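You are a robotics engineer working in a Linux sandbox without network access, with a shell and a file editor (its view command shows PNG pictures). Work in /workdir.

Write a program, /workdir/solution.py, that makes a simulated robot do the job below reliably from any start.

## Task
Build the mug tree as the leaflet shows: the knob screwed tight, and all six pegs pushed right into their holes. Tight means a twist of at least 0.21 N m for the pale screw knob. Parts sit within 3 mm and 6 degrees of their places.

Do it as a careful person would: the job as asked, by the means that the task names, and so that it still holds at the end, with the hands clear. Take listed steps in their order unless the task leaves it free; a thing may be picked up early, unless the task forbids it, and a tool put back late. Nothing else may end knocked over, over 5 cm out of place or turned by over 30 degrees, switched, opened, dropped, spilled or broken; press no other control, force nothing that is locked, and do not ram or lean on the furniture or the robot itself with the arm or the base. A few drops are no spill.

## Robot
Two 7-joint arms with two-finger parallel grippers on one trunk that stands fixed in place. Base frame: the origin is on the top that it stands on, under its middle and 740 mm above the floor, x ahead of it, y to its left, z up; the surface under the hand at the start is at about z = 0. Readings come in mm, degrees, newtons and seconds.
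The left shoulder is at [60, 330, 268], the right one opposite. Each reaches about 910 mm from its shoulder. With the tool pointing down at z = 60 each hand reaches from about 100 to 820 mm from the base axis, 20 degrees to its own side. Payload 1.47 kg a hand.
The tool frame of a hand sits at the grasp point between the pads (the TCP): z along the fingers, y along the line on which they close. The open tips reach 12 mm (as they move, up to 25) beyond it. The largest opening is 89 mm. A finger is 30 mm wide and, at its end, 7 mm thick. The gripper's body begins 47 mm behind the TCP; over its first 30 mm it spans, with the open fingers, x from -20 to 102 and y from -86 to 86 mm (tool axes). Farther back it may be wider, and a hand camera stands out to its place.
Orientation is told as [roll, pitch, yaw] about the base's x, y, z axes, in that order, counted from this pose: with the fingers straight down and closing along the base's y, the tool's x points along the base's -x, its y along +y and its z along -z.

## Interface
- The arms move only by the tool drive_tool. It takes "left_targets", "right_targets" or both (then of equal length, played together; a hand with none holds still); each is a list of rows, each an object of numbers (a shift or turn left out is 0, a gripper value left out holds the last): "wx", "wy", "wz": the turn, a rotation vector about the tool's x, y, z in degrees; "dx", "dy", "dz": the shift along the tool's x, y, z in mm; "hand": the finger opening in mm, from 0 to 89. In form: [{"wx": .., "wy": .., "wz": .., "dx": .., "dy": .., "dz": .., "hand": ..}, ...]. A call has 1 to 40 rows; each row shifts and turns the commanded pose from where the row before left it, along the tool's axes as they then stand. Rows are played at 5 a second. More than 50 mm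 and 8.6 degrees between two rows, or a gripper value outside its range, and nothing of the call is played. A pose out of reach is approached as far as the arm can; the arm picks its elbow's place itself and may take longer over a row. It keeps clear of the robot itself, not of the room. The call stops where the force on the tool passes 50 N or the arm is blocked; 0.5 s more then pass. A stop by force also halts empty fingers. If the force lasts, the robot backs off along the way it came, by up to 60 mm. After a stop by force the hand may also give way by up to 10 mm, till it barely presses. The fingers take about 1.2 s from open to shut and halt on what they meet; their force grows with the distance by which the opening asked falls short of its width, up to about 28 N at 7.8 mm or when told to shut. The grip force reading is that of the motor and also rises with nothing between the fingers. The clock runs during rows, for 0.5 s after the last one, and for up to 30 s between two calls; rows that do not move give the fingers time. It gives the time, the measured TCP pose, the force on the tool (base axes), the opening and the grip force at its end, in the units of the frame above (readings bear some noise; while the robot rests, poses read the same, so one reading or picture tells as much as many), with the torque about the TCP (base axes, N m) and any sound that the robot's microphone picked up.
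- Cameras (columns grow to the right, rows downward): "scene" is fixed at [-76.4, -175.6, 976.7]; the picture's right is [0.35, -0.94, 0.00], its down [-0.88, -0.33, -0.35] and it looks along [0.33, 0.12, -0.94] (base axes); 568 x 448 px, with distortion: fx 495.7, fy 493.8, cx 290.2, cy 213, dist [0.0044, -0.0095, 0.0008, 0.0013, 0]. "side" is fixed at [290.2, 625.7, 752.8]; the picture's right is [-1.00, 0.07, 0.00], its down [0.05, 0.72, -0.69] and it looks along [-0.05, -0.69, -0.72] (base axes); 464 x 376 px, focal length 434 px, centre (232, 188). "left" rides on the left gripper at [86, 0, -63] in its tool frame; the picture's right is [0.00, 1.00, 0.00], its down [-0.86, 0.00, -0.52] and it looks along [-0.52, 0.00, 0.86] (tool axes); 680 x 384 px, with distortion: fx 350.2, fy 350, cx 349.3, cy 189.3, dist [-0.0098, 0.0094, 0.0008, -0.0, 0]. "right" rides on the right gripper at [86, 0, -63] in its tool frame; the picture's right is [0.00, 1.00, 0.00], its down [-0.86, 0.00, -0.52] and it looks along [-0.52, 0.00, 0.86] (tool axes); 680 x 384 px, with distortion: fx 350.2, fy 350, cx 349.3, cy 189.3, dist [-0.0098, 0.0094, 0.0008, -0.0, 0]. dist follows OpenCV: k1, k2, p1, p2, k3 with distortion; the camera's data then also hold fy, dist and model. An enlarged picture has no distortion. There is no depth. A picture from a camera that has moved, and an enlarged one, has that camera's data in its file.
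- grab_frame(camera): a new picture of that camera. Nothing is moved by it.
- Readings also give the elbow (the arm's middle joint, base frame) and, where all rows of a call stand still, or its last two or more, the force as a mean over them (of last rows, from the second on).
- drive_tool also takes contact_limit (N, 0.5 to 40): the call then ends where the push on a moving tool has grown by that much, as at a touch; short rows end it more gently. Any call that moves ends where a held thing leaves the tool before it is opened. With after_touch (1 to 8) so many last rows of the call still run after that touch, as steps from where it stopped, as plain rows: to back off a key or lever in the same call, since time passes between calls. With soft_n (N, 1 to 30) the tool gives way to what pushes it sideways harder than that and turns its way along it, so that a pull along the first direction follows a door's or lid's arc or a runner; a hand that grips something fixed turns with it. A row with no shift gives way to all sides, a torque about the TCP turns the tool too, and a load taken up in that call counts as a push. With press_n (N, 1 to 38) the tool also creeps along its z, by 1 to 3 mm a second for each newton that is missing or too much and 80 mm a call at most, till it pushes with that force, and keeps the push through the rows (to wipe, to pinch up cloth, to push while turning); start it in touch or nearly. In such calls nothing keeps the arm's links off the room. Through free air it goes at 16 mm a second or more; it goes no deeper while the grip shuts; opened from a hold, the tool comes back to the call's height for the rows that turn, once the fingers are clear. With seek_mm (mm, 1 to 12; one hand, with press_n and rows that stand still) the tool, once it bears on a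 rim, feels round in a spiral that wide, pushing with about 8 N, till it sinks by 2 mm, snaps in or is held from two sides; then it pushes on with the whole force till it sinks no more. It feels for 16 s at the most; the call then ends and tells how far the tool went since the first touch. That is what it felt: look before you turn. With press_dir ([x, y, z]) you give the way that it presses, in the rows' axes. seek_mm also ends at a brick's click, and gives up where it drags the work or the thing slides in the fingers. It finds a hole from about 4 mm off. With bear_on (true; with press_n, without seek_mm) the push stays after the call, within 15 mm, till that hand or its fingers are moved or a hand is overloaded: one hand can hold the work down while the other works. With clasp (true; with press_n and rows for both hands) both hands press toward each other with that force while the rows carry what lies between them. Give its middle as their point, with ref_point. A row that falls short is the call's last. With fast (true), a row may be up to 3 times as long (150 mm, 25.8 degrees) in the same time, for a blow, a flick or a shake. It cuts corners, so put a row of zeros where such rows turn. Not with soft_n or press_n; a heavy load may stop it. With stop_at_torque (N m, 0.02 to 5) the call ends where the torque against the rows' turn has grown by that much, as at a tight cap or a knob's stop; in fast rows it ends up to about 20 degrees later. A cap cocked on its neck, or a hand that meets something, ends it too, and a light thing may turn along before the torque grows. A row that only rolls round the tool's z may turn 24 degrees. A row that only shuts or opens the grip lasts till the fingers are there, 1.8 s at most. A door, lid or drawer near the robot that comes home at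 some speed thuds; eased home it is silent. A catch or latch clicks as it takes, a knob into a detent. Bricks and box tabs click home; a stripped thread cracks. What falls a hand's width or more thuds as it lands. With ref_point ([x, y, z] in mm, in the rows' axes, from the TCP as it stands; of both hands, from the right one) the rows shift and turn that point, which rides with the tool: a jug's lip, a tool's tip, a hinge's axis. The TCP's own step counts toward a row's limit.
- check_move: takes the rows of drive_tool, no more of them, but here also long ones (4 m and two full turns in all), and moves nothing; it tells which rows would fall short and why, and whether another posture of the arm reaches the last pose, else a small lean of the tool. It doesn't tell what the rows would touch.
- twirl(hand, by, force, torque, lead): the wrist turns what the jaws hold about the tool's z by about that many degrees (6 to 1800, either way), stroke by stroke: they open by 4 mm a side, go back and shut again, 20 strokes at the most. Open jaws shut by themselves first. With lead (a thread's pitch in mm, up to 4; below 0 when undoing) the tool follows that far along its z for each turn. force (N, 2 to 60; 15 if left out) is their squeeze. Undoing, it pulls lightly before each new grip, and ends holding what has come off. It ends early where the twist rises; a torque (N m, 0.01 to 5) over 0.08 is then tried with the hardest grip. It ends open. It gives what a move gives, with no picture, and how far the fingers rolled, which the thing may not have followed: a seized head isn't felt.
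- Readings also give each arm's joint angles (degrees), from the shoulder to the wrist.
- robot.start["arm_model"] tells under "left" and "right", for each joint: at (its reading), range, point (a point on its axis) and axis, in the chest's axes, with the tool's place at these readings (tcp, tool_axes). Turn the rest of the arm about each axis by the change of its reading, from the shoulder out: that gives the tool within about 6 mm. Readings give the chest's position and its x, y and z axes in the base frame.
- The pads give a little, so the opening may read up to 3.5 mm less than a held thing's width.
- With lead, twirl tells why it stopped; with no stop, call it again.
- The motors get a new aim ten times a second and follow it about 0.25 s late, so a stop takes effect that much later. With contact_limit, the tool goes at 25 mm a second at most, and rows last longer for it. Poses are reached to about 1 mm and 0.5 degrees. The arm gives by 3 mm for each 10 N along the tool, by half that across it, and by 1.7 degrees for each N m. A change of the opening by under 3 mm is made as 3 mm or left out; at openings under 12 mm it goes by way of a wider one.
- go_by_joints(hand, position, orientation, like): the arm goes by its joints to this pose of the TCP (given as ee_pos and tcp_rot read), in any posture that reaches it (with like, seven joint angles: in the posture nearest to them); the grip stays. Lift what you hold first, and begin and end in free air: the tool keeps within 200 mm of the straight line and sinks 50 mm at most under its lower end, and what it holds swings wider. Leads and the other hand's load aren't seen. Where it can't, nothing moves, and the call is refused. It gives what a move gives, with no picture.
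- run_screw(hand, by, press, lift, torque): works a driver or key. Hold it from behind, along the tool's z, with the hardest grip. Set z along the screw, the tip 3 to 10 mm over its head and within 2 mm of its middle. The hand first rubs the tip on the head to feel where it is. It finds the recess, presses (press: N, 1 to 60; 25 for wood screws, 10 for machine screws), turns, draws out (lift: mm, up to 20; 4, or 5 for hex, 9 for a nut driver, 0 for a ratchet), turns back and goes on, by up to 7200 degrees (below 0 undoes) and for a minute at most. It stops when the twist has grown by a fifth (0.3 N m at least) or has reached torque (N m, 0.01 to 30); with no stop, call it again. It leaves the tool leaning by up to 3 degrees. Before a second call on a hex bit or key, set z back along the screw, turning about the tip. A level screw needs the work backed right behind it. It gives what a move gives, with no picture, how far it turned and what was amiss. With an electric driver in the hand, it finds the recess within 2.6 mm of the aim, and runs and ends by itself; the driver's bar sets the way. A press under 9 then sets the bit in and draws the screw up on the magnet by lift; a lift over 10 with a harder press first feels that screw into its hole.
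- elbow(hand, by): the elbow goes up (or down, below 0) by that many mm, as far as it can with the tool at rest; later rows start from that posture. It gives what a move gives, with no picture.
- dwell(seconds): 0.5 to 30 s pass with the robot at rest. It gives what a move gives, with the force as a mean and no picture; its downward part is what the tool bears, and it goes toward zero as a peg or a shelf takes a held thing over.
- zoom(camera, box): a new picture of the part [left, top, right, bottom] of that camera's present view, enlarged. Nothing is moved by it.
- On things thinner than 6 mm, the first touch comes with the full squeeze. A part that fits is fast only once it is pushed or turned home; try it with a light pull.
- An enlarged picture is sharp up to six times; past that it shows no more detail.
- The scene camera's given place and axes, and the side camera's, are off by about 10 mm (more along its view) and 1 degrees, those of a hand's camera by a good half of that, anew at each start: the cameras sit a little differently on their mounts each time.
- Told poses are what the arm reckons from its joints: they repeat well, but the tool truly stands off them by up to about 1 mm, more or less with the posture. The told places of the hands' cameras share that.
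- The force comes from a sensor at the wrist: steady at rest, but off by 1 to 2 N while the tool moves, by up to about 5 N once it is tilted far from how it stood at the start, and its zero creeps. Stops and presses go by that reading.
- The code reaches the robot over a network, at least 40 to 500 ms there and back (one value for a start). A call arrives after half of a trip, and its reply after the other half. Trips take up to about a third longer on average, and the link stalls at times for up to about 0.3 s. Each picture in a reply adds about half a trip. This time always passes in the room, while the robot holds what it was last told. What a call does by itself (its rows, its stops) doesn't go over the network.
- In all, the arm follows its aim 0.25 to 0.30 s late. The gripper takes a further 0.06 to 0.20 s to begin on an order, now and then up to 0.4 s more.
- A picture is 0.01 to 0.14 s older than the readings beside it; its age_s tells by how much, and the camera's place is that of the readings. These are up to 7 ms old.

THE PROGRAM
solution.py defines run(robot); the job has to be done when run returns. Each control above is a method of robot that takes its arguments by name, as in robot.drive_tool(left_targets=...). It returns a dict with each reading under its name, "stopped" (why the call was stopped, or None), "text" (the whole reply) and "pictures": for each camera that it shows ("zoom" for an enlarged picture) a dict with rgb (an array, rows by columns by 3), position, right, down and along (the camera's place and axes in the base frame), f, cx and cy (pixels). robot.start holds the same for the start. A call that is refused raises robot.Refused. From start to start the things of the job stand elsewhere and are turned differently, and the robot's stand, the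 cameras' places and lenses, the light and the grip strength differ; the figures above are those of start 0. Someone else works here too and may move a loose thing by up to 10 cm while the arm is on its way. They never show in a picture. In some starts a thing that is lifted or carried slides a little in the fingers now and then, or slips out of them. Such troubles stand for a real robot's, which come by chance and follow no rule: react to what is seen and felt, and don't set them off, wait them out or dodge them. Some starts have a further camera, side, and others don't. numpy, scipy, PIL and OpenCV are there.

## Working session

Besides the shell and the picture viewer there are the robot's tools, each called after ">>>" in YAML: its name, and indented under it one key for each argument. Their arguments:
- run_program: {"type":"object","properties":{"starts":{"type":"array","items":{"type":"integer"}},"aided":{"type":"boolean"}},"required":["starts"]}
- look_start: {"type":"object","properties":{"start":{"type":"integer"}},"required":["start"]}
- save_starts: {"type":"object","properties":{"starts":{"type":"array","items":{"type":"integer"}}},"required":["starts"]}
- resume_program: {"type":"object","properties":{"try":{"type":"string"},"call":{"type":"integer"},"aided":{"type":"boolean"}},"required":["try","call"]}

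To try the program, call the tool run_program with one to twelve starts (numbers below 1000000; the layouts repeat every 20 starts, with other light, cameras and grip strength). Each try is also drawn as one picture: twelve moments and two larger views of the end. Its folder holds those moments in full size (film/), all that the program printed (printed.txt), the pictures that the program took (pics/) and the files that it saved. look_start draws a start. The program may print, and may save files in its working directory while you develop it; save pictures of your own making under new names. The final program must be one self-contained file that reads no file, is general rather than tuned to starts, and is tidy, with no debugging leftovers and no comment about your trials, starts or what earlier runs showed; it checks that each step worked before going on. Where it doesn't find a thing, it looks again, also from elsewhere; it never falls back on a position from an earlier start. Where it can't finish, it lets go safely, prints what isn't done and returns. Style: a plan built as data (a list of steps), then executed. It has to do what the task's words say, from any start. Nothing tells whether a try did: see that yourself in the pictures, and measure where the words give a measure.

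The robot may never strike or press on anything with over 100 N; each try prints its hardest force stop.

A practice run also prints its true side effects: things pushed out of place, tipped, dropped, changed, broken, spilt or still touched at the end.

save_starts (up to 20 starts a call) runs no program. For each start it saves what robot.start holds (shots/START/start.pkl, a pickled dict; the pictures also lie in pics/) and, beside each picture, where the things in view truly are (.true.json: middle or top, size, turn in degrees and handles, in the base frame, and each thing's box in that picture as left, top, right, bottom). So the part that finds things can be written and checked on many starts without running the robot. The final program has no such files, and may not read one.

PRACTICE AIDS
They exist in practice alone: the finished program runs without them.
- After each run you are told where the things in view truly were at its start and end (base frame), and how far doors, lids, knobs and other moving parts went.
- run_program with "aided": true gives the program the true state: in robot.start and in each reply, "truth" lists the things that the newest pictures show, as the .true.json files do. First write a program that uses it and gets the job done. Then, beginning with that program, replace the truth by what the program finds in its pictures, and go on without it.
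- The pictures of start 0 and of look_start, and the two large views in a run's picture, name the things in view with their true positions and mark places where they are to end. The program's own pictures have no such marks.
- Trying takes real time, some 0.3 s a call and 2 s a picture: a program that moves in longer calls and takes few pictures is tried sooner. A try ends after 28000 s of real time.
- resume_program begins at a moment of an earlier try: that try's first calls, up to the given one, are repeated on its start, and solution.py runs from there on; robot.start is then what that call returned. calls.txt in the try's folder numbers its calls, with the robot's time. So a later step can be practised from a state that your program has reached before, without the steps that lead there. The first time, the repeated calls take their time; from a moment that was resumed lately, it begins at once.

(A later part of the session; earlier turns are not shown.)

```bash
cd /workdir && cat src/30_room.py dev/x_common.py dev/x1.py dev/build.sh
```

```text
# ---------------------------------------------------------------- routes

LEAFLET_WIDTH, LEAFLET_HEIGHT, LEAFLET_RUN, LEAFLET_DEPTH = 420.0, 265.0, 134.0, 193.0
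TRUNK = (0.0, 0.0, 55.0, 0.0, 650.0)
CRUISE_HEIGHTS = (0.0, 210.0, 330.0, 410.0)
NEEDED_GAP, AMPLE_GAP = 4.0, 28.0


@dataclass
class Obstacles:
    """Upright cylinders (x, y, radius, bottom, top), balls, and the leaflet's frame."""
    cylinders: list = field(default_factory=list)
    balls: list = field(default_factory=list)
    leaflet: np.ndarray = None

    def gap(self, balls):
        """How far each of these balls is from the nearest obstacle."""
        x, y, z, radius = np.moveaxis(balls.astype(np.float32), -1, 0)
        gap = z + np.float32(NEEDED_GAP - 1)
        gap = np.where(gap - radius > NEEDED_GAP + 6, 3 * gap - 2 * (radius + NEEDED_GAP + 6), gap)
        for cx, cy, r, bottom, top in np.float32(self.cylinders):
            out, over = np.hypot(x - cx, y - cy) - r, np.maximum(z - top, bottom - z)
            gap = np.minimum(gap, np.hypot(np.maximum(out, 0), np.maximum(over, 0))
                             + np.minimum(np.maximum(out, over), 0))
        for cx, cy, cz, r in np.float32(self.balls):
            gap = np.minimum(gap, np.sqrt((x - cx) ** 2 + (y - cy) ** 2 + (z - cz) ** 2) - r)
        if self.leaflet is not None:
            depth, side, _ = np.moveaxis(apply(inverse(self.leaflet), balls[..., :3]), -1, 0)
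            face = unit([-LEAFLET_HEIGHT, LEAFLET_RUN]) @ [depth.ravel(), z.ravel()]
            stand = np.max([face.reshape(z.shape), z - LEAFLET_HEIGHT, np.abs(side) - LEAFLET_WIDTH / 2], 0)
            gap = np.minimum(gap, np.minimum(stand - 4, LEAFLET_DEPTH + 10 - depth))
        return gap - radius


def arc(start, goal, centre, long_way, count):
    """Poses that swing about the shoulder from start to goal, the tool turning one way round or the other."""
    s = np.arange(1, count + 1) / count
    a, b = start[:3, 3] - centre, goal[:3, 3] - centre
    radius = norm(a[:2]) + s * (norm(b[:2]) - norm(a[:2]))
    path = np.tile(np.eye(4), (count, 1, 1))
    path[:, :3, 3] = centre + radius[:, None] * heading(bearing(a) + s * wrap(bearing(b) - bearing(a)))
    path[:, 2, 3] = start[2, 3] + s * (goal[2, 3] - start[2, 3])
    quaternion = Rotation.from_matrix(goal[:3, :3] @ start[:3, :3].T).as_quat()
    twist = wrap(2 * np.degrees(np.arctan2(quaternion[2], quaternion[3])))
    rest = rotation_vector(rotation(-UP * twist) @ goal[:3, :3] @ start[:3, :3].T)
    twist -= 360 * np.sign(twist) * long_way
    path[:, :3, :3] = rotation(s[:, None] * UP * twist) @ rotation(s[:, None] * rest) @ start[:3, :3]
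    return path


@dataclass
class Route:
    """A way to the first pose of a manoeuvre, with the posture in which the manoeuvre ends."""
    choice: int
    path: np.ndarray
    work: np.ndarray
    joints: np.ndarray
    cost: float


class Planner:
    """Tries manoeuvres in thought, for reach and for room."""

    def __init__(self, arm, obstacles, opening=None, load=None, start=None):
        self.arm, self.linkage, self.obstacles = arm, arm.linkage, obstacles
        self.start, self.joints = start or (arm.aim, arm.joints)
        self.hand = hand_balls(arm.opening if opening is None else opening)
        if load is not None:
            self.hand = np.r_[self.hand, load.balls()]

    def gaps(self, paths, postures, obstacles):
        """The room that is left at each pose of each path."""
        hand = np.einsum("nkij,sj->nksi", paths[..., :3, :3], self.hand[:, :3]) + paths[..., None, :3, 3]
        hand = np.concatenate([hand, np.broadcast_to(self.hand[:, 3:], hand.shape[:-1] + (1,))], -1)
        links = self.linkage.balls(postures.reshape(-1, 7)).reshape(paths.shape[:2] + (9, 4))
        gap = obstacles.gap(np.concatenate([hand, links[:, :, :6]], 2)).min(-1)
        base = Obstacles([(*self.linkage.shoulder[:2], 58.0, 0.0, 200.0)]).gap(hand).min(-1)
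        apart = norm(hand[:, :, :6, None, :3] - links[:, :, None, 6:, :3])
        own = (apart - hand[:, :, :6, None, 3] - links[:, :, None, 6:, 3]).min((-1, -2))
        return np.minimum(np.minimum(gap, base), own + 8)

    def slack(self, postures):
        return np.minimum(postures - self.linkage.low, self.linkage.high - postures).min(-1)

    def routes(self, manoeuvres, near=None, costs=None):
        """Routes that work, the best first. A manoeuvre is a list of poses joined by straight moves.

        `near` are the obstacles that count during the manoeuvre itself.
        """
        ways, works, choices = [], [], []
        for choice, poses in enumerate(manoeuvres):
            work = np.concatenate([poses[0][None]] + [line(a, b, 6) for a, b in zip(poses, poses[1:])])
            floor = -1.0
            for height in CRUISE_HEIGHTS:
                over = [shifted(T, UP * max(0.0, height - T[2, 3])) for T in (self.start, poses[0])]
                if over[0][2, 3] + over[1][2, 3] < floor + 30:
                    continue
                floor = over[0][2, 3] + over[1][2, 3]
                for long_way in (False, True):
                    swing_round = arc(over[0], over[1], self.linkage.shoulder, long_way, 22)
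                    if lengths(over[0], swing_round)[1].sum() < 325:
                        ways.append(np.concatenate([line(self.start, over[0], 6), swing_round,
                                                    line(over[1], poses[0], 7)]))
                        works.append(work)
                        choices.append(choice)
        ways, works, choices = np.array(ways), np.array(works), np.array(choices)
        count = ways.shape[1]
        postures, short = self.linkage.follow(self.joints, np.concatenate([ways, works], 1))
        slack = self.slack(postures)
        jerk = np.abs(np.diff(postures, axis=1)).max((1, 2))
        least_slack = min(2.0, self.slack(self.joints) - 0.5)
        good = np.flatnonzero((short.max(1) < 2.5) & (slack[:, :count].min(1) > least_slack)
                              & (slack[:, count:].min(1) > 4) & (jerk < 32))
        if not len(good):
            return []
        on_way = self.gaps(ways[good], postures[good, :count], self.obstacles)
        at_work = self.gaps(works[good], postures[good, count:], near or self.obstacles).min(1)
        here = self.gaps(self.start[None, None], self.joints[None, None], self.obstacles)[0, 0]
        found = []
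        for k, gaps, work_gap in zip(good, on_way, at_work):
            shifts, turns = lengths(self.start, ways[k])
            run = np.cumsum(shifts + 2 * turns)
            wanted = np.minimum(min(here - 2, NEEDED_GAP) + run / 8, NEEDED_GAP + (run[-1] - run) / 8)
            if work_gap < NEEDED_GAP or (gaps < np.minimum(wanted, 20)).any():
                continue
            cost = np.maximum(shifts / ROW_SHIFT, turns / ROW_TURN).sum() / 5 + 0.4 * max(0, AMPLE_GAP - work_gap)
            cost += 0.15 * max(0, 30 - slack[k, count:].min()) + 0.1 * max(0, jerk[k] - 15)
            cost += 0.05 * max(0, 35 - postures[k, count:, 3].min()) + 0.03 * max(0, abs(postures[k, -1, 2]) - 45)
            cost += 0 if costs is None else costs[choices[k]]
            found.append(Route(int(choices[k]), ways[k], works[k], postures[k, -1], float(cost)))
        return sorted(found, key=lambda route: route.cost)


import pickle, time
np.set_printoptions(suppress=True,linewidth=200,precision=1)
class Load:
    def __init__(s,b): s.b=np.array(b,float)
    def balls(s): return s.b
class X:
    def __init__(s,robot):
        s.rig=Rig(robot); s.L,s.R=s.rig.arms; s.robot=robot; s.t0=time.time(); s.truth={}; s.note(robot.start)
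    def note(s,r):
        if r.get('truth'): s.last_truth=r['truth']
    def things(s,name=None):
        s.note(s.robot.grab_frame(camera='scene'))
        return [t for t in s.last_truth if name is None or name in t['name']]
    def show(s,*names):
        T=s.things(); print('   TRUE',[(t['name'].split()[-1],t['centre'],t['yaw'],t['tilt']) for t in T if any(n in t['name'] for n in names)])
    def shot(s,arm,name,P=None,size=80):
        cam=arm if isinstance(arm,str) else arm.side
        if P is None: r=s.robot.grab_frame(camera=cam)
        else:
            if isinstance(arm,str): p=s.robot.start['pictures'][cam]; C=pose(p['position'],np.c_[p['right'],p['down'],p['along']]); f,c,(H,W)=p['f'],[p['cx'],p['cy']],p['rgb'].shape[:2]
            else: C=arm.pose@pose(CAMERA_PLACE,CAMERA_AXES); f,c,H,W=350,[349,189],384,680
            v=apply(inverse(C),P); uv=v[:2]/v[2]*f+c; hh=max(H/12,f*size/v[2]/2)
            box=[max(0,uv[0]-hh*W/H),max(0,uv[1]-hh),min(W,uv[0]+hh*W/H),min(H,uv[1]+hh)]
            if box[2]-box[0]<10 or box[3]-box[1]<10: print('skip',name); return
            r=s.robot.zoom(camera=cam,box=[int(v) for v in box])
        pic=list(r['pictures'].values())[0]; pic['state']={k:v for k,v in s.rig.readings.items() if k.startswith(('left_','right_'))}; pic['truth']=r.get('truth'); pic['cam']=cam
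        pickle.dump(pic,open(name+'.pkl','wb'))
    def log(s,what,arm,extra=''):
        r=s.rig.readings; print(f"{r['clock']:.0f}s {what}: {arm.side[0]} p{arm.pose[:3,3]} err{arm.pose[:3,3]-arm.aim[:3,3]} F{arm.force} T{r[arm.side+'_ft_torque']} o{arm.opening} g{r[arm.side+'_gripper_force']} stop={r['stopped']}",extra,[l for l in r['text'].split('\n') if not l.startswith(('left_','right_','chest','clock','left joints','right joints'))])
    def obstacles(s,T,arm,skip=()):
        o=Obstacles([TRUNK],[tuple(b) for b in s.rig.other(arm).balls()])
        for t in T:
            c=t['centre']; n=t['name']
            if any(norm(np.array(c[:2])-k[:2])<5 for k in skip): continue
            if 'leaflet' in n: o.leaflet=pose([c[0],c[1],0],rotation(UP*(t['yaw']+90)))@pose([-96.5,0,0])
            elif 'foot' in n: o.cylinders+=[(c[0],c[1],80,0,22),(c[0],c[1],24,0,98),(c[0],c[1],4,0,281)]
            elif 'block' in n: o.cylinders+=[(*(np.array(c)+k*26*heading(t['yaw']))[:2],65,0,28) for k in(-1,1)]
            else: o.cylinders.append((c[0],c[1],t['size'][0]/2 if not t['tilt'] else 24,*t['foot_top_z']))
        return o
    def go(s,arm,T,mans,skip=(),opening=None,costs=None):
        t=time.time(); R=Planner(arm,s.obstacles(T,arm),opening,arm.load).routes(mans,s.obstacles(T,arm,skip),costs)
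        print('  routes',len(R),'%.1fs'%(time.time()-t),[(r.choice,round(r.cost,1)) for r in R[:3]])
        for r in R[:5]:
            if arm.can_follow(np.concatenate([r.path,r.work])): break
            print('  refused',r.choice)
        arm.follow(resample(arm.aim,r.path),opening); s.log('arrived',arm,arm.joints); return mans[r.choice]
def run(robot):
    x=X(robot); L,R=x.L,x.R
    T=x.things()
    for i,(a,b) in enumerate([((300,330,90,-15),(300,130,90,-15)),((300,130,90,-15),(300,330,90,-15)),((350,230,165,-10),(350,230,165,-10))]):
        paths=[]
        for arm,s,(px,py,yaw,lean) in ((L,1,a),(R,-1,b)):
            up=shifted(arm.aim,UP*max(0,350-arm.aim[2,3]))
            paths.append(resample(arm.aim,np.concatenate([up[None],arc(up,pose([px,s*py,370],attitude(s*yaw,lean)),arm.linkage.shoulder,False,20)])))
        print(x.rig.follow_together(paths)); x.log('survey',L,L.joints); x.log('survey',R,R.joints)
        x.shot(L,f'sv{i}L'); x.shot(R,f'sv{i}R')
    for c in ('scene','side'): x.shot(c,'hand_'+c,L.pose[:3,3]+[0,0,110],420)
    x.go(R,T,[[pose([250,-480,330],attitude(-100))]*2])
    foot=[t for t in T if 'foot' in t['name']][0]['centre']; hubs=sorted([t for t in T if 'hub' in t['name']],key=lambda t:-t['centre'][1])
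    seat=98
    for name,t,lean,h,w in (('hub1',hubs[0],35,50,58),('spacer',[t for t in T if 'spacer' in t['name']][0],35,52,36),('hub2',hubs[1],0,50,58),('collar',[t for t in T if 'collar' in t['name']][0],0,20,37)):
        c=np.array([*t['centre'][:2],0.]); tip=fingertip_reach(w)
        pt,z=([0,0,tip-11],28) if lean else ([0,0,tip],max(3,h-30))
        G=[pose_with(pt,c+UP*z,attitude(yaw,lean)) for yaw in range(0,360,15)]
        m=x.go(L,T,[[backed(g,75),g,shifted(g,UP*40)] for g in G],[c],w+24)
        x.shot(L,name+'_hover'); x.shot(L,name+'_hoverz',c+UP*h/2,100)
        L.move(m[1],contact_limit=6); x.log('down',L); L.set_fingers(0); x.log('shut',L)
        inhand=inverse(L.pose)@pose(c); L.move(shifted(L.aim,UP*60)); x.log('lifted',L); x.shot(L,name+'_held')
        L.load=Load([(*apply(inhand,UP*h/2),w/2+3)]); T=[u for u in T if u is not t]
        f=np.array([*foot[:2],0.]); yaws=range(0,360,15)
        if name=='hub2': base=hub1yaw+60-t['yaw']; yaws=[base+k*120 for k in range(3)]
        P=[pose(f+UP*311,rotation(UP*y))@inverse(inhand) for y in yaws]
        m=x.go(L,T,[[p,shifted(p,UP*(seat-311))] for p in P],[f])
        if name=='hub1': hub1yaw=t['yaw']+bearing((m[0]@inhand)[:3,0])
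        x.shot(L,name+'_over'); x.shot(L,name+'_overz',f+UP*290,80)
        L.move(shifted(m[0],-UP*24)); x.log('near',L); x.shot(L,name+'_near')
        st=L.move(shifted(m[0],-UP*50),contact_limit=4); x.log('enter',L,(L.pose@inhand)[:3,3])
        if st and (L.pose@inhand)[2,3]>275:
            d=L.aim[:3,:3].T@-UP
            L.call('drive_tool',left_targets=[dict(dx=0)]*2,press_n=5,seek_mm=4,press_dir=[float(v) for v in d]); x.log('seek',L,(L.pose@inhand)[:3,3])
        L.move(shifted(L.aim,UP*(seat-4-(L.aim@inhand)[2,3])),contact_limit=8); x.log('seat',L,(L.pose@inhand)[:3,3])
        L.set_fingers(w+20); L.load=None; L.move(backed(L.aim,70)); x.shot(L,name+'_done'); x.show('foot','hub','spacer','collar')
        T.append(dict(name=name,centre=[*foot[:2],0],size=[w],tilt=0,foot_top_z=[seat,seat+h])); seat+=h
#!/bin/bash
# build.sh [extra files]: concatenates src (+ extras) into solution.py
cd /workdir; cat src/*.py "$@" > solution.py; python3 -m py_compile solution.py
```

```bash
cd /workdir && cat dev/summ.txt | cut -c1-400 | head -70; cat dev/tcal.py dev/fcal.py dev/mont.py dev/rect.py dev/col.py
```

```text
== 0 ['scene', 'right', 'left', 'side'] [383.5, 82.1, 333.4] [373.1, -273.6, 309.6] [0.0, -0.1, 0.1] [0.1, -0.1, 0.0] [0.1, -0.0, 268.0] [ -76.4 -175.6  976.7] (448, 568, 3) (384, 680, 3) 350.2
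    dark mug peg [174.0, -270.0, 56.0] [17.0, 17.0, 95.0] 77.0 0 [8.0, 103.0] 
    dark mug peg [185.0, -223.0, 56.0] [17.0, 17.0, 95.0] 77.0 0 [8.0, 103.0] 
    dark mug peg [196.0, -177.0, 56.0] [17.0, 17.0, 95.0] 77.0 0 [8.0, 103.0] 
    dark mug peg [220.0, -281.0, 56.0] [17.0, 17.0, 95.0] 77.0 0 [8.0, 103.0] 
    dark mug peg [231.0, -235.0, 56.0] [17.0, 17.0, 95.0] 77.0 0 [8.0, 103.0] 
    dark mug peg [242.0, -188.0, 56.0] [17.0, 17.0, 95.0] 77.0 0 [8.0, 103.0] 
    long red spacer [286.0, 244.0, 26.0] [36.0, 36.0, 52.0] -155.0 0 [0.0, 52.0] 
    mug tree foot [268.0, -29.0, 141.0] [160.0, 160.0, 281.0] -87.0 0 [0.0, 281.0] 
    mug tree leaflet [531.0, 143.0, 133.0] [420.0, 193.0, 265.0] -91.0 0 [0.0, 265.0] 
    pale peg hub [50.0, 147.0, 25.0] [58.0, 58.0, 50.0] -61.0 0 [0.0, 50.0] 
    pale peg hub [356.0, 112.0, 25.0] [58.0, 58.0, 50.0] -93.0 0 [0.0, 50.0] 
    pale screw knob [414.0, -169.0, 16.0] [31.0, 31.0, 48.0] -115.0 90 [0.0, 31.0] 
    peg block [208.0, -229.0, 14.0] [144.0, 92.0, 28.0] -103.0 0 [0.0, 28.0] 
    round mallet [545.0, -590.0, 120.0] [74.0, 74.0, 240.0] 90.0 0 [0.0, 240.0] 
    short red collar [116.0, -91.0, 10.0] [36.0, 36.0, 20.0] -6.0 0 [0.0, 20.0] 
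== 1 ['scene', 'right', 'left', 'side'] [379.4, 96.7, 302.3] [384.9, -256.9, 305.8] [0.0, 0.0, 0.0] [0.0, -0.1, 0.1] [-0.0, -0.2, 268.1] [609.4  29.6 984.8] (448, 568, 3) (384, 680, 3) 350.2
    dark mug peg [347.0, -325.0, 56.0] [17.0, 17.0, 95.0] 53.0 0 [8.0, 103.0] 
    dark mug peg [376.0, -287.0, 56.0] [17.0, 17.0, 95.0] 53.0 0 [8.0, 103.0] 
    dark mug peg [385.0, -354.0, 56.0] [17.0, 17.0, 95.0] 53.0 0 [8.0, 103.0] 
    dark mug peg [405.0, -249.0, 56.0] [17.0, 17.0, 95.0] 53.0 0 [8.0, 103.0] 
    dark mug peg [414.0, -316.0, 56.0] [17.0, 17.0, 95.0] 53.0 0 [8.0, 103.0] 
    dark mug peg [443.0, -278.0, 56.0] [17.0, 17.0, 95.0] 53.0 0 [8.0, 103.0] 
    long red spacer [450.0, 296.0, 26.0] [36.0, 36.0, 52.0] -23.0 0 [0.0, 52.0] 
    mug tree foot [354.0, -30.0, 141.0] [160.0, 160.0, 281.0] 1.0 0 [0.0, 281.0] 
    mug tree leaflet [659.0, 162.0, 133.0] [420.0, 193.0, 265.0] -82.0 0 [0.0, 265.0] 
    pale peg hub [143.0, 4.0, 25.0] [58.0, 58.0, 50.0] 130.0 0 [0.0, 50.0] 
    pale peg hub [390.0, 203.0, 25.0] [58.0, 58.0, 50.0] -22.0 0 [0.0, 50.0] 
    pale screw knob [402.0, -168.0, 24.0] [31.0, 31.0, 48.0] 110.0 0 [0.0, 48.0] 
    peg block [395.0, -301.0, 14.0] [144.0, 92.0, 28.0] -127.0 0 [0.0, 28.0] 
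    short red collar [322.0, 92.0, 10.0] [36.0, 36.0, 20.0] -135.0 0 [0.0, 20.0] 
== 2 ['scene', 'right', 'left', 'side'] [382.3, 85.2, 353.0] [422.1, -188.9, 271.1] [0.0, 0.0, 0.0] [-0.1, 0.1, -0.1] [0.2, -0.0, 268.0] [  25.7 -192.5 1014.1] (448, 568, 3) (384, 680, 3) 350.2
    dark mug peg [324.0, -182.0, 56.0] [17.0, 17.0, 95.0] 101.0 0 [8.0, 103.0] 
    dark mug peg [333.0, -230.0, 56.0] [17.0, 17.0, 95.0] 101.0 0 [8.0, 103.0] 
    dark mug peg [343.0, -277.0, 56.0] [17.0, 17.0, 95.0] 101.0 0 [8.0, 103.0] 
    dark mug peg [371.0, -173.0, 56.0] [17.0, 17.0, 95.0] 101.0 0 [8.0, 103.0] 
    dark mug peg [380.0, -220.0, 56.0] [17.0, 17.0, 95.0] 101.0 0 [8.0, 103.0] 
    dark mug peg [390.0, -267.0, 56.0] [17.0, 17.0, 95.0] 101.0 0 [8.0, 103.0] 
    long red spacer [239.0, 224.0, 26.0] [36.0, 36.0, 52.0] 171.0 0 [0.0, 52.0] 
    mug tree foot [176.0, 29.0, 141.0] [160.0, 160.0, 281.0] -25.0 0 [0.0, 281.0] 
    mug tree leaflet [540.0, 342.0, 133.0] [420.0, 193.0, 265.0] -74.0 0 [0.0, 265.0] 
    pale peg hub [227.0, 305.0, 25.0] [58.0, 58.0, 50.0] -142.0 0 [0.0, 50.0] 
    pale peg hub [317.0, 204.0, 25.0] [58.0, 58.0, 50.0] -143.0 0 [0.0, 50.0] 
    pale screw knob [454.0, -6.0, 24.0] [31.0, 31.0, 48.0] 111.0 0 [0.0, 48.0] 
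    peg block [357.0, -225.0, 14.0] [144.0, 92.0, 28.0] -79.0 0 [0.0, 28.0] 
    round mallet [645.0, -490.0, 120.0] [74.0, 74.0, 240.0] 90.0 0 [0.0, 240.0] 
    short red collar [428.0, 68.0, 10.0] [36.0, 36.0, 20.0] -94.0 0 [0.0, 20.0] 
== 3 ['scene', 'right', 'left', 'side'] [379.1, 98.3, 291.8] [309.6, -643.5, 278.6] [0.0, 0.0, 0.0] [0.0, 0.0, 0.0] [-0.1, 0.0, 268.0] [ -36.3 -161.4 1173.9] (448, 568, 3) (384, 680, 3) 350.2
    dark mug peg [324.0, -198.0, 56.0] [17.0, 17.0, 95.0] 91.0 0 [8.0, 103.0] 
    dark mug peg [325.0, -294.0, 56.0] [17.0, 17.0, 95.0] 91.0 0 [8.0, 103.0] 
    dark mug peg [325.0, -246.0, 56.0] [17.0, 17.0, 95.0] 91.0 0 [8.0, 103.0] 
    dark mug peg [372.0, -198.0, 56.0] [17.0, 17.0, 95.0] 91.0 0 [8.0, 103.0] 
    dark mug peg [373.0, -294.0, 56.0] [17.0, 17.0, 95.0] 91.0 0 [8.0, 103.0] 
    dark mug peg [373.0, -246.0, 56.0] [17.0, 17.0, 95.0] 91.0 0 [8.0, 103.0] 
    long red spacer [225.0, 214.0, 26.0] [36.0, 36.0, 52.0] -94.0 0 [0.0, 52.0] 
    mug tree foot [314.0, -1.0, 141.0] [160.0, 160.0, 281.0] -102.0 0 [0.0, 281.0] 
    mug tree leaflet [541.0, 279.0, 133.0] [420.0, 193.0, 265.0] -91.0 0 [0.0, 265.0] 
    pale peg hub [229.0, -208.0, 25.0] [58.0, 58.0, 50.0] 150.0 0 [0.0, 50.0] 
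    pale peg hub [294.0, 298.0, 25.0] [58.0, 58.0, 50.0] -164.0 0 [0.0, 50.0] 
    pale screw knob [504.0, -40.0, 24.0] [31.0, 31.0, 48.0] 78.0 0 [0.0, 48.0] 
    peg block [349.0, -246.0, 14.0] [144.0, 92.0, 28.0] -89.0 0 [0.0, 28.0] 
    round mallet [595.0, -540.0, 120.0] [74.0, 74.0, 240.0] 90.0 0 [0.0, 240.0] 
    short red collar [172.0, 82.0, 10.0] [36.0, 36.0, 20.0] -119.0 0 [0.0, 20.0] 
== 4 ['scene', 'right', 'left', 'side'] [335.1, 201.9, 344.4] [380.3, -94.2, 360.8] [-0.1, 0.0, 0.1] [0.1, 0.0, -0.1] [0.0, -0.0, 268.0] [  31.   237.4 1089. ] (448, 568, 3) (384, 680, 3) 350.2
    dark mug peg [177.0, -39.0, 56.0] [17.0, 17.0, 95.0] 123.0 0 [8.0, 103.0] 
    dark mug peg [203.0, -79.0, 56.0] [17.0, 17.0, 95.0] 123.0 0 [8.0, 103.0] 
    dark mug peg [217.0, -13.0, 56.0] [17.0, 17.0, 95.0] 123.0 0 [8.0, 103.0] 
    dark mug peg [229.0, -120.0, 56.0] [17.0, 17.0, 95.0] 123.0 0 [8.0, 103.0] 
    dark mug peg [243.0, -53.0, 56.0] [17.0, 17.0, 95.0] 123.0 0 [8.0, 103.0] 
    dark mug peg [269.0, -94.0, 56.0] [17.0, 17.0, 95.0] 123.0 0 [8.0, 103.0] 
import sys,time; sys.path.insert(0,'/workdir/dev')
from base import *
from scipy.optimize import least_squares
class View:
    def __init__(s,pic,mount=np.zeros(6)):
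        s.rgb=pic['rgb']; s.f=np.array([pic['f'],pic.get('fy',pic['f'])]); s.c=np.array([pic['cx'],pic['cy']])
        if 'dist' in pic:
            K=np.array([[s.f[0],0,s.c[0]],[0,s.f[1],s.c[1]],[0,0,1]]); s.rgb=cv2.undistort(s.rgb,K,np.array(pic['dist']))
        u,_,vt=np.linalg.svd(np.c_[pic['right'],pic['down'],pic['along']]); s.R0=u@vt; s.p0=np.array(pic['position'],float); s.remount(mount)
    def remount(s,m):
        s.R=s.R0@Rot.from_rotvec(m[:3],degrees=True).as_matrix(); s.p=s.p0+s.R0@m[3:]
    def project(s,P):
        v=(np.asarray(P)-s.p)@s.R; return v[...,:2]/v[...,2:]*s.f+s.c
    def rays(s,uv):
        uv=np.asarray(uv,float); return np.concatenate([(uv-s.c)/s.f,np.ones(uv.shape[:-1]+(1,))],-1)@s.R.T
    def on_plane(s,uv,z=0):
        d=s.rays(uv); return s.p+d*((z-s.p[2])/d[...,2:])
def plan_view(v,lo,shape,res=1.0):
    x,y=np.meshgrid(lo[0]+res*np.arange(shape[0]),lo[1]+res*np.arange(shape[1]),indexing='ij')
    P=np.stack([x,y,0*x],-1); uv=v.project(P).astype(np.float32)
    g=np.log(v.rgb.astype(np.float32).mean(2)+8)
    ok=np.ones(g.shape,np.uint8); ok[:4]=ok[-4:]=0; ok[:,:4]=ok[:,-4:]=0; ok[235:,40:240]=0; ok[235:,440:660]=0
    im=cv2.remap(g,uv[...,0],uv[...,1],cv2.INTER_CUBIC,borderMode=cv2.BORDER_REPLICATE); m=cv2.remap(ok,uv[...,0],uv[...,1],cv2.INTER_NEAREST)>0
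    m&=((P-v.p)@v.R[:,2]>50)&(np.linalg.norm(P-v.p,axis=-1)<1.8*v.p[2])
    im=cv2.GaussianBlur(im,(0,0),1.2)-cv2.GaussianBlur(im,(0,0),6)
    im/=np.sqrt(cv2.GaussianBlur(im*im,(0,0),6))+0.004
    return im,m
def matches(views,lo,shape,reach,half=24):
    maps=[plan_view(v,lo,shape) for v in views]; out=[]
    for i in range(len(views)):
        for j in range(i):
            (a,ma),(b,mb)=maps[i],maps[j]; both=cv2.erode((ma&mb).astype(np.uint8),np.ones((2*half+1,)*2))
            h=half+reach
            for x in range(h,shape[0]-h,half):
                for y in range(h,shape[1]-h,half):
                    if not both[x,y]: continue
                    s=cv2.matchTemplate(b[x-h:x+h+1,y-h:y+h+1],a[x-half:x+half+1,y-half:y+half+1],cv2.TM_CCOEFF_NORMED)
                    k,l=np.unravel_index(s.argmax(),s.shape)
                    if s[k,l]<0.45 or not(0<k<2*reach and 0<l<2*reach): continue
                    g=np.array([s[k+1,l]-s[k-1,l],s[k,l+1]-s[k,l-1]])/2
                    xy=(s[k+1,l+1]+s[k-1,l-1]-s[k+1,l-1]-s[k-1,l+1])/4
                    H=-np.array([[s[k+1,l]+s[k-1,l]-2*s[k,l],xy],[xy,s[k,l+1]+s[k,l-1]-2*s[k,l]]])
                    w,V=np.linalg.eigh(H)
                    if w[0]<=1e-3: continue
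                    d=np.array([k,l])-reach+np.clip(np.linalg.solve(H,g),-1,1)
                    P=np.array([lo[0]+x,lo[1]+y,0.])
                    out.append((i,j,*views[i].project(P),*views[j].project(P+[*d,0]),*((V*np.sqrt(w/0.1)).T.ravel()),s[k,l]))
    return np.array(out)
def calibrate(pics,verbose=False):
    views=[View(p) for p in pics]; m=np.zeros(6)
    mid=np.mean([v.on_plane(v.c) for v in views],0); lo=mid[:2]-330
    def res(x,M):
        for v in views: v.remount(x)
        A=np.zeros((len(M),3)); B=A.copy()
        for k,v in enumerate(views):
            s=M[:,0]==k; A[s]=v.on_plane(M[s,2:4]); s=M[:,1]==k; B[s]=v.on_plane(M[s,4:6])
        k=400/np.mean([v.p[2] for v in views])
        return k*np.einsum('nij,nj->ni',M[:,6:10].reshape(-1,2,2),(A-B)[:,:2]).ravel()
    for reach,scales in ((24,(4,1.5,0.6)),(4,(0.4,))):
        for v in views: v.remount(m)
        M=matches(views,lo,(660,660),reach)
        for sc in scales:
            r=least_squares(lambda x:np.r_[res(x,M),x/[5,5,5,50,50,50]],m,loss='cauchy',f_scale=sc); m=r.x
        e=np.linalg.norm(res(m,M).reshape(-1,2),axis=1)
        if verbose: print(reach,len(M),(e<0.8).sum(),np.median(e).round(2),m.round(2),np.median(M[:,-1]).round(2))
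    return m
if __name__=='__main__':
    pics=[pickle.load(open(f'/workdir/runs/003_start0/cal{k}.pkl','rb')) for k in range(10)]
    np.set_printoptions(suppress=True)
    for sub in ([0,1,2,3,4,5,6,7,8,9],[0,3,4],[0,1,4,5],[1,5,6],[0,4,7],[2,3,5],[0,1,3,5]):
        t=time.time(); calibrate([pics[k] for k in sub],True); print(sub,time.time()-t)
import sys,time; sys.path.insert(0,'/workdir/dev')
from tcal import *
np.set_printoptions(suppress=True,linewidth=200)
CAMR=np.array([[0,-.8552,-.5183],[1,0,0],[0,-.5183,.8552]]); u,_,vt=np.linalg.svd(CAMR); CAMR=u@vt
def tipz(o): return 12+np.sqrt(55**2-(o/2-8.93)**2)-42.04
def edges(o,g):
    h=o/2+g[0]; t=tipz(o); P=[];D=[];I=[]
    for s in (1,-1):
        segs=[((9,h,t+g[1]),(-9,h,t+g[1]),(0,-1,1),10),((-g[2],h,t-7),(-g[2],h,t-34),(-1,-1,0),14),
              ((g[3],h+g[4],t-5),(g[3],h+g[4],t-14),(0,1,0),6),((g[5],h+3,t+g[6]),(g[5],h+5,t+g[6]),(0,0,1),3),
              ((g[7],h+g[8],t-22),(g[7],h+g[8],t-32),(0,1,0),6)]
        for k,(a,b,n,N) in enumerate(segs):
            if k<2 and o<45: continue
            a,b,n=[np.array(v,float)*[1,s,1] for v in (a,b,n)]
            for f in np.linspace(0,1,N): P.append(a+(b-a)*f); D.append([(b-a)/np.linalg.norm(b-a),n]); I.append(k)
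    return np.array(P),np.array(D),np.array(I)
def toolview(pic):
    v=View(pic); v.R0=CAMR; v.p0=CAMP; v.remount(np.zeros(6)); v.g=cv2.GaussianBlur(v.rgb.astype(np.float32).mean(2),(0,0),0.7); return v
def measure(v,o,g,reach):
    P,D,I=edges(o,g); uv=v.project(P); t=v.project(P+.1*D[:,0])-uv; t/=np.linalg.norm(t,axis=1)[:,None]; n=t[:,::-1]*[1,-1]
    n*=np.sign(((v.project(P+.1*D[:,1])-uv)*n).sum(1))[:,None]
    s=np.arange(-reach-1,reach+1.01,.25); q=(uv[:,None]+n[:,None]*s[:,None]).astype(np.float32)
    a=cv2.remap(v.g,q[...,0],q[...,1],cv2.INTER_CUBIC); d=a[:,8:]-a[:,:-8]; k=d.argmax(1); w=np.maximum(d-0.5*d.max(1,keepdims=True),0)*(np.abs(np.arange(d.shape[1])-k[:,None])<8)
    off=(w*s[4:-4]).sum(1)/(w.sum(1)+1e-9); H,W=v.g.shape
    ok=(d.max(1)>8)&(uv[:,1]<H-reach-4)&(uv[:,0]>reach+3)&(uv[:,0]<W-reach-4)&(uv[:,1]>reach+3)
    return uv+n*off[:,None],n,ok,I
if __name__=='__main__':
    d='/workdir/runs/003_start0/'
    pics=[pickle.load(open(d+f'cal{k}.pkl','rb')) for k in range(10)]; views=[View(p) for p in pics]
    m=np.array([-.3,-.12,0,3.9,-.3,-6.8]); g=np.array([0,-.5,14.5,15,7,14,-.5,15,12.])
    for v in views: v.remount(m)
    import os
    if not os.path.exists('/tmp/M.npy'): np.save('/tmp/M.npy',matches(views,np.array([20,-130]),(660,660),4))
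    M=np.load('/tmp/M.npy')
    def tres(x):
        for v in views: v.remount(x)
        A=np.zeros((len(M),3)); B=A.copy()
        for k,v in enumerate(views):
            s=M[:,0]==k; A[s]=v.on_plane(M[s,2:4]); s=M[:,1]==k; B[s]=v.on_plane(M[s,4:6])
        return 400/np.mean([v.p[2] for v in views])*np.einsum('nij,nj->ni',M[:,6:10].reshape(-1,2,2),(A-B)[:,:2]).ravel()
    F=[(toolview(pickle.load(open(d+f'fing{z}{n}.pkl','rb'))),o) for z in ('','z') for n,o in ((89,88.8),(70,70),(50,50.1),(30,30),(12,12))]
    for tw in (0,0.03):
      for reach in (10,5,3,2):
        for v,o in F: v.remount(m)
        obs=[measure(v,o,g,reach*v.f[0]/350) for v,o in F]
        def fres(m,g):
            out=[]
            for (v,o),(q,n,ok,I) in zip(F,obs):
                v.remount(m); out.append((((v.project(edges(o,g)[0])-q)*n).sum(1)*350/v.f[0])[ok])
            return np.concatenate(out)
        g0=g.copy()
        r=least_squares(lambda x:np.r_[fres(x[:6],x[6:]),tw*tres(x[:6]) if tw else [],(x[6:]-g0)*.05,20*(x[8]-x[9])],np.r_[m,g],loss='soft_l1',f_scale=.2); m,g=r.x[:6],r.x[6:]
        e=fres(m,g); print(tw,reach,m.round(2),g.round(2),len(e),np.median(np.abs(e)).round(3))
    I=np.concatenate([I[ok] for q,n,ok,I in obs]); print([np.std(e[I==k]).round(2) for k in range(5)])
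    ims=[]
    for v,o in F[5:9]:
        im=v.rgb[:384,:,::-1].copy()
        for q in v.project(edges(o,g)[0]): cv2.circle(im,tuple(np.round(q).astype(int)),1,(0,0,255),-1)
        ims.append(im)
    cv2.imwrite('dev/m.png',np.vstack([np.hstack(ims[:2]),np.hstack(ims[2:])]))
import sys,pickle,cv2,numpy as np
def load(f):
    if f.endswith('.pkl'): return pickle.load(open(f,'rb'))['rgb'][:,:,::-1].copy()
    return cv2.imread(f)
def mont(ims,cols,w,out,labels=None):
    h=int(w*ims[0].shape[0]/ims[0].shape[1]); o=[]
    for i,im in enumerate(ims):
        s=min(w/im.shape[1],h/im.shape[0]); r=cv2.resize(im,None,fx=s,fy=s,interpolation=cv2.INTER_AREA)[:h,:w]
        c=np.zeros((h,w,3),np.uint8); c[:r.shape[0],:r.shape[1]]=r
        if labels: cv2.putText(c,labels[i],(4,16),0,0.5,(0,255,255),1)
        o.append(c)
    while len(o)%cols: o.append(o[0]*0)
    cv2.imwrite(out,np.vstack([np.hstack(o[i:i+cols]) for i in range(0,len(o),cols)]))
if __name__=='__main__':
    cols,w=int(sys.argv[1]),int(sys.argv[2]); fs=sys.argv[3:]
    mont([load(f) for f in fs],cols,w,'/workdir/dev/m.png',[f.split('/')[-1][:-4] for f in fs])
import sys; sys.path.insert(0,'/workdir/dev')
from fcal import *
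def rect(v,xy,zr,rr,s):
    d=np.r_[np.array(xy)-v.p[:2],0]; d/=np.linalg.norm(d); e=np.cross(d,[0,0,1])
    r,z=np.meshgrid(np.arange(-rr,rr,1/s),np.arange(zr[1],zr[0],-1/s))
    uv=v.project(np.r_[xy,0]+r[...,None]*e+z[...,None]*[0,0,1]).astype(np.float32)
    im=cv2.remap(v.rgb,uv[...,0],uv[...,1],cv2.INTER_CUBIC)[:,:,::-1]; im=(255*(im/255.)**.6).astype(np.uint8); o=im.copy()
    for k in range(-rr//5*5,rr+1,5): cv2.line(o,(int((k+rr)*s),0),(int((k+rr)*s),im.shape[0]),(0,255,0) if k%10==0 else (255,255,255),1)
    for k in range(zr[0]//5*5,zr[1]+1,5):
        y=int((zr[1]-k)*s); cv2.line(o,(0,y),(im.shape[1],y),(0,255,0) if k%10==0 else (255,255,255),1)
    im=cv2.addWeighted(im,.75,o,.25,0)
    for k in range(zr[0]//10*10,zr[1]+1,10): cv2.putText(im,str(k),(2,int((zr[1]-k)*s)+4),0,.45,(0,255,255),1)
    print('elev',np.degrees(np.arctan2(v.p[2]-np.mean(zr),np.linalg.norm(v.p[:2]-xy))).round(1))
    return im
def side(ims):
    H=max(i.shape[0] for i in ims); return np.hstack([np.pad(i,((0,H-i.shape[0]),(0,6),(0,0))) for i in ims])
if __name__=='__main__':
    m=np.array([-.25,-.08,-.1,3.9,.5,-8]); L=lambda n,m=m:View(pickle.load(open(f'/workdir/runs/005_start0/{n}.pkl','rb')),m)
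    a=side([rect(L('g_hubB'),(50,147),(-6,56),35,8),rect(L('g_spacer'),(286,244),(-6,58),25,8),rect(L('g_collar'),(116,-91),(-5,27),23,12),rect(L('i_tip'),(268,-29),(258,286),10,16)])
    b=side([rect(L('g_foot'),(268,-29),(30,110),35,8),rect(L('j_foot',m*0),(268,-29),(-8,110),90,5.5)])
    W=max(a.shape[1],b.shape[1]); cv2.imwrite('dev/m.png',np.vstack([np.pad(i,((0,4),(0,W-i.shape[1]),(0,0))) for i in (a,b)]))
import sys; sys.path.insert(0,'/workdir/dev')
from tcal import *
np.set_printoptions(suppress=True,linewidth=200,precision=2)
def feat(rgb):
    g=np.log(cv2.GaussianBlur(rgb.astype(np.float32),(0,0),.8)+6); return np.dstack([g[...,0]-g[...,1],g[...,1]-g[...,2],g.mean(2)])
S={};ims=[];T=[]
for s in range(20):
    st=pickle.load(open(f'shots/{s}/start.pkl','rb'))
    for c in ('scene','left','right'):
        v=View(st['pictures'][c]); F=feat(v.rgb)
        x,y=np.meshgrid(np.arange(100,480,8),np.arange(-400,400,8)); uv=v.project(np.stack([x,y,0*x],-1)).reshape(-1,2).round().astype(int)
        ok=(uv>=0).all(1)&(uv[:,0]<F.shape[1])&(uv[:,1]<F.shape[0])
        if ok.sum()<100: continue
        t=np.median(F[uv[ok,1],uv[ok,0]],0); T.append(t)
        for th in json.load(open(f'shots/{s}/pics/000_{c}.true.json'))['things']:
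            if 'box' not in th: continue
            b=np.array(th['box']); m=(b[:2]+b[2:])/2; h=(b[2:]-b[:2])/4
            if (b[:2]<0).any() or b[2]>F.shape[1] or b[3]>F.shape[0]: continue
            p=F[int(m[1]-h[1]):int(m[1]+h[1])+1,int(m[0]-h[0]):int(m[0]+h[0])+1].reshape(-1,3)-t
            S.setdefault(th['name'],[]).append(np.median(p,0))
        if c=='scene' and s in(0,2,3,11,14,18) :
            D=F-t; ims.append(np.clip(np.dstack([128+D[...,2]*100,D[...,1]*500,D[...,0]*400]),0,255).astype(np.uint8))
print('table',np.percentile(T,[0,10,50,90,100],axis=0).T)
for k,v in S.items(): print(k,len(v),*np.percentile(v,[0,10,50,90,100],axis=0).T)
from mont import mont; mont(ims,3,568,'dev/m.png')
```

```bash
cd /workdir && ls runs/006_start1 runs/006_start1/film && cat runs/006_start1/calls.txt | cut -c1-150 && cat runs/006_start1/printed.txt | cut -c1-330
```

```text
runs/006_start1:
calls.txt
film
film.png
hand_scene.pkl
hand_side.pkl
hub1_done.pkl
hub1_held.pkl
hub1_hover.pkl
hub1_hoverz.pkl
hub1_near.pkl
hub1_over.pkl
hub1_overz.pkl
pics
printed.txt
solution.py
spacer_done.pkl
spacer_held.pkl
spacer_hover.pkl
spacer_hoverz.pkl
spacer_near.pkl
spacer_over.pkl
spacer_overz.pkl
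sv0L.pkl
sv0R.pkl
sv1L.pkl
sv1R.pkl
sv2L.pkl
sv2R.pkl

runs/006_start1/film:
00_0s.png
01_0s.png
02_7s.png
03_19s.png
04_26s.png
05_31s.png
06_43s.png
07_46s.png
08_54s.png
09_71s.png
10_74s.png
11_75s.png
1 0.1 s grab_frame
2 3.9 s drive_tool
3 4.1 s grab_frame
4 4.4 s grab_frame
5 6.7 s drive_tool
6 6.9 s grab_frame
7 7.2 s grab_frame
8 10.3 s drive_tool
9 10.6 s grab_frame
10 10.9 s grab_frame
11 11.2 s zoom
12 11.6 s zoom
13 12.0 s check_move
14 14.8 s drive_tool
15 15.4 s check_move
16 18.8 s drive_tool
17 19.0 s grab_frame
18 19.3 s zoom
19 23.2 s drive_tool
20 26.1 s drive_tool
21 27.5 s drive_tool
22 27.7 s grab_frame
23 28.4 s check_move
24 31.3 s drive_tool
25 31.5 s grab_frame
26 31.9 s zoom
27 33.1 s drive_tool
28 33.4 s grab_frame
29 35.3 s drive_tool
30 43.1 s drive_tool
31 44.5 s drive_tool
32 45.8 s drive_tool
33 46.1 s grab_frame
34 46.5 s grab_frame
35 47.2 s check_move
36 49.9 s drive_tool
37 50.1 s grab_frame
38 50.5 s zoom
39 54.4 s drive_tool
40 56.2 s drive_tool
41 57.5 s drive_tool
42 57.8 s grab_frame
43 58.4 s check_move
44 61.4 s drive_tool
45 61.6 s grab_frame
46 62.0 s zoom
47 63.0 s drive_tool
48 63.3 s grab_frame
49 65.2 s drive_tool
50 70.9 s drive_tool
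51 72.5 s drive_tool
52 73.8 s drive_tool
53 74.1 s grab_frame
54 74.4 s grab_frame
None
4s survey: l p[300.1 329.9 369.5] err[ 0.1 -0.1 -0.5] F[0.  0.3 0. ] T[-0.05, 0.0, 0.0] o88.8 g0.0 stop=None [ 17.  -48.1 -18.6 131.4   1.5  93.8 -85.7] []
4s survey: r p[ 299.2 -129.7  370.1] err[-0.8  0.3  0.1] F[-0.1  0.8 -0.2] T[-0.11, -0.01, -0.01] o88.8 g0.0 stop=None [ 54.3 -41.1 -15.6 130.5   1.1  79.8 -48.2] []
None
7s survey: l p[299.7 129.6 370.2] err[-0.3 -0.4  0.2] F[-0.1  0.5  0.1] T[-0.05, 0.0, 0.0] o88.8 g0.0 stop=None [ 25.2 -39.    3.2 130.   15.4  82.2 -63.5] []
7s survey: r p[ 299.7 -330.6  370.3] err[-0.3 -0.6  0.3] F[-0.1  0.6 -0.1] T[-0.08, 0.0, -0.01] o88.8 g0.0 stop=None [ 44.8 -58.1 -31.  130.5 -12.3  96.4 -66.4] []
None
10s survey: l p[349.7 229.3 370.2] err[-0.3 -0.7  0.2] F[0.1 0.1 0.3] T[-0.01, 0.03, 0.0] o88.8 g0.0 stop=None [ -0.7 -42.7  12.8 131.    9.7  81.   -6.2] []
10s survey: r p[ 349.8 -230.4  369.5] err[-0.2 -0.4 -0.5] F[0.  0.4 0. ] T[-0.06, -0.01, -0.02] o88.8 g0.0 stop=None [ 23.5 -41.2  -2.6 131.3  -2.6  80.1   6.6] []
  routes 2 0.0s [(0, 1.6), (0, 2.2)]
15s arrived: r p[ 249.8 -479.9  329.7] err[-0.2  0.1 -0.3] F[-0.1  0.1  0. ] T[-0.01, -0.02, -0.01] o88.8 g0.0 stop=None [ 28.1 -65.4 -33.2 135.3 -30.9 103.7 -75.1] []
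  routes 61 0.4s [(9, 1.4), (8, 1.6), (9, 1.9)]
19s arrived: l p[423.7 168.8  97.6] err[-0.3 -0.2  1. ] F[ 0.4  0.2 -0.1] T[-0.02, 0.05, 0.04] o82.0 g0.1 stop=None [  8.6  25.2  23.1 108.7 -16.8  83.5  -4.9] []
23s down: l p[393.6 199.9  35.9] err[0.1 0.4 0.8] F[ 0.5  0.1 -0.1] T[0.0, 0.08, 0.05] o82.0 g0.1 stop=None  []
26s shut: l p[393.8 199.5  36.2] err[0.3 0.  1.1] F[-0.4  0.4  3.5] T[-0.03, 0.06, 0.06] o57.6 g27.3 stop=None  []
28s lifted: l p[393.4 199.5  95.4] err[-0.1  0.   0.3] F[ 0.5  0.2 -1. ] T[-0.02, 0.08, 0.04] o57.6 g27.8 stop=None  []
  routes 55 0.3s [(3, 1.7), (2, 1.7), (1, 1.7)]
31s arrived: l p[359.1 -30.4 347.2] err[-0.1 -0.6  0. ] F[ 0.3  0.6 -0.9] T[-0.08, 0.05, 0.05] o57.6 g27.6 stop=None [ 20.1  22.8  24.8  72.   15.7 112.1  48.3] []
33s near: l p[359.7 -30.2 323.3] err[ 0.5 -0.4  0.1] F[ 0.3  0.7 -0.9] T[-0.1, 0.04, 0.05] o57.6 g27.1 stop=None  []
35s enter: l p[359.5 -30.1 297.6] err[ 0.3 -0.3  0.4] F[ 0.4  0.5 -0.8] T[-0.07, 0.05, 0.05] o57.6 g27.4 stop=None [354.4 -30.2 261.4] []
43s seat: l p[359.3 -30.1 133.8] err[0. 0. 0.] F[0.4 0.8 0.7] T[-0.12, 0.07, 0.04] o57.6 g27.9 stop=stopped in row 6 (left hand): the force on the tool changed by as much as was asked; the commanded pose now lies on the row's line, as far along as the tool got [354.1 -30.3  97.6] ["stopped in row 6 (left hand): the force on the 
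   TRUE [('foot', [354.0, -30.0, 141.0], 1.0, 0), ('hub', [143.0, 4.0, 25.0], 130.0, 0), ('hub', [354.0, -30.0, 123.0], 23.0, 0), ('spacer', [450.0, 296.0, 26.0], -23.0, 0), ('collar', [322.0, 92.0, 10.0], -135.0, 0)]
  routes 52 0.4s [(8, 1.5), (7, 1.9), (17, 1.9)]
50s arrived: l p[474.1 253.6  99.1] err[-0.8  0.7  0. ] F[ 0.6  0.  -0.1] T[0.02, 0.06, 0.05] o60.1 g0.1 stop=None [  3.3  23.2  20.2 111.2 -27.8  78.9 -22.6] []
54s down: l p[452.9 290.4  37.2] err[-0.5  0.2 -0.4] F[ 0.6  0.  -0.1] T[0.02, 0.07, 0.05] o59.5 g0.0 stop=None  []
56s shut: l p[453.1 290.   37.6] err[-0.3 -0.2 -0. ] F[ 0.5 -0.2  0.1] T[0.03, 0.08, 0.06] o35.2 g28.3 stop=None  []
58s lifted: l p[452.1 289.7  97.6] err[-1.3 -0.5 -0. ] F[ 0.4  0.1 -0.6] T[0.0, 0.07, 0.03] o35.2 g27.3 stop=None  []
  routes 86 0.3s [(4, 1.9), (3, 1.9), (2, 1.9)]
61s arrived: l p[360.9 -30.5 348.9] err[ 0.2 -0.2  0.3] F[ 0.2  0.7 -0.4] T[-0.08, 0.03, 0.07] o35.2 g27.7 stop=None [ 21.2  22.7  23.   71.6  16.5 112.2  47.6] []
63s near: l p[360.4 -29.8 324.1] err[-0.3  0.5 -0.5] F[ 0.4  0.1 -0.7] T[0.0, 0.06, 0.02] o35.2 g27.8 stop=None  []
65s enter: l p[360.2 -29.8 298.6] err[-0.5  0.5  0. ] F[ 0.2  0.6 -0.4] T[-0.07, 0.03, 0.06] o35.2 g27.8 stop=None [353.5 -29.5 261. ] []
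71s seat: l p[360.1 -30.1 185.3] err[0. 0. 0.] F[-0.1  0.9  0.7] T[-0.04, 0.06, 0.05] o35.2 g28.2 stop=stopped in row 5 (left hand): the force on the tool changed by as much as was asked; the commanded pose now lies on the row's line, as far along as the tool got [353.3 -29.7 147.7] ["stopped in row 5 (left hand): the force on t
   TRUE [('foot', [354.0, -30.0, 141.0], 1.0, 0), ('hub', [143.0, 4.0, 25.0], 130.0, 0), ('hub', [354.0, -30.0, 123.0], 23.0, 0), ('spacer', [354.0, -30.0, 174.0], 37.0, 0), ('collar', [322.0, 92.0, 10.0], -135.0, 0)]
  routes 0 0.2s []
Traceback (most recent call last):
  File "solution.py", line 532, in run
    m=x.go(L,T,[[backed(g,75),g,shifted(g,UP*40)] for g in G],[c],w+24)
  File "solution.py", line 513, in go
    arm.follow(resample(arm.aim,r.path),opening); s.log('arrived',arm,arm.joints); return mans[r.choice]
                                ^
UnboundLocalError: cannot access local variable 'r' where it is not associated with a value
```

```bash
cd /workdir && R=runs/006_start1; python3 dev/mont.py 3 620 $R/sv0L.pkl $R/sv1L.pkl $R/sv2L.pkl $R/sv0R.pkl $R/sv1R.pkl $R/sv2R.pkl $R/hub1_hover.pkl $R/hub1_held.pkl $R/hub1_over.pkl $R/hub1_near.pkl $R/spacer_held.pkl $R/spacer_near.pkl
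```

```text
(no output)
```

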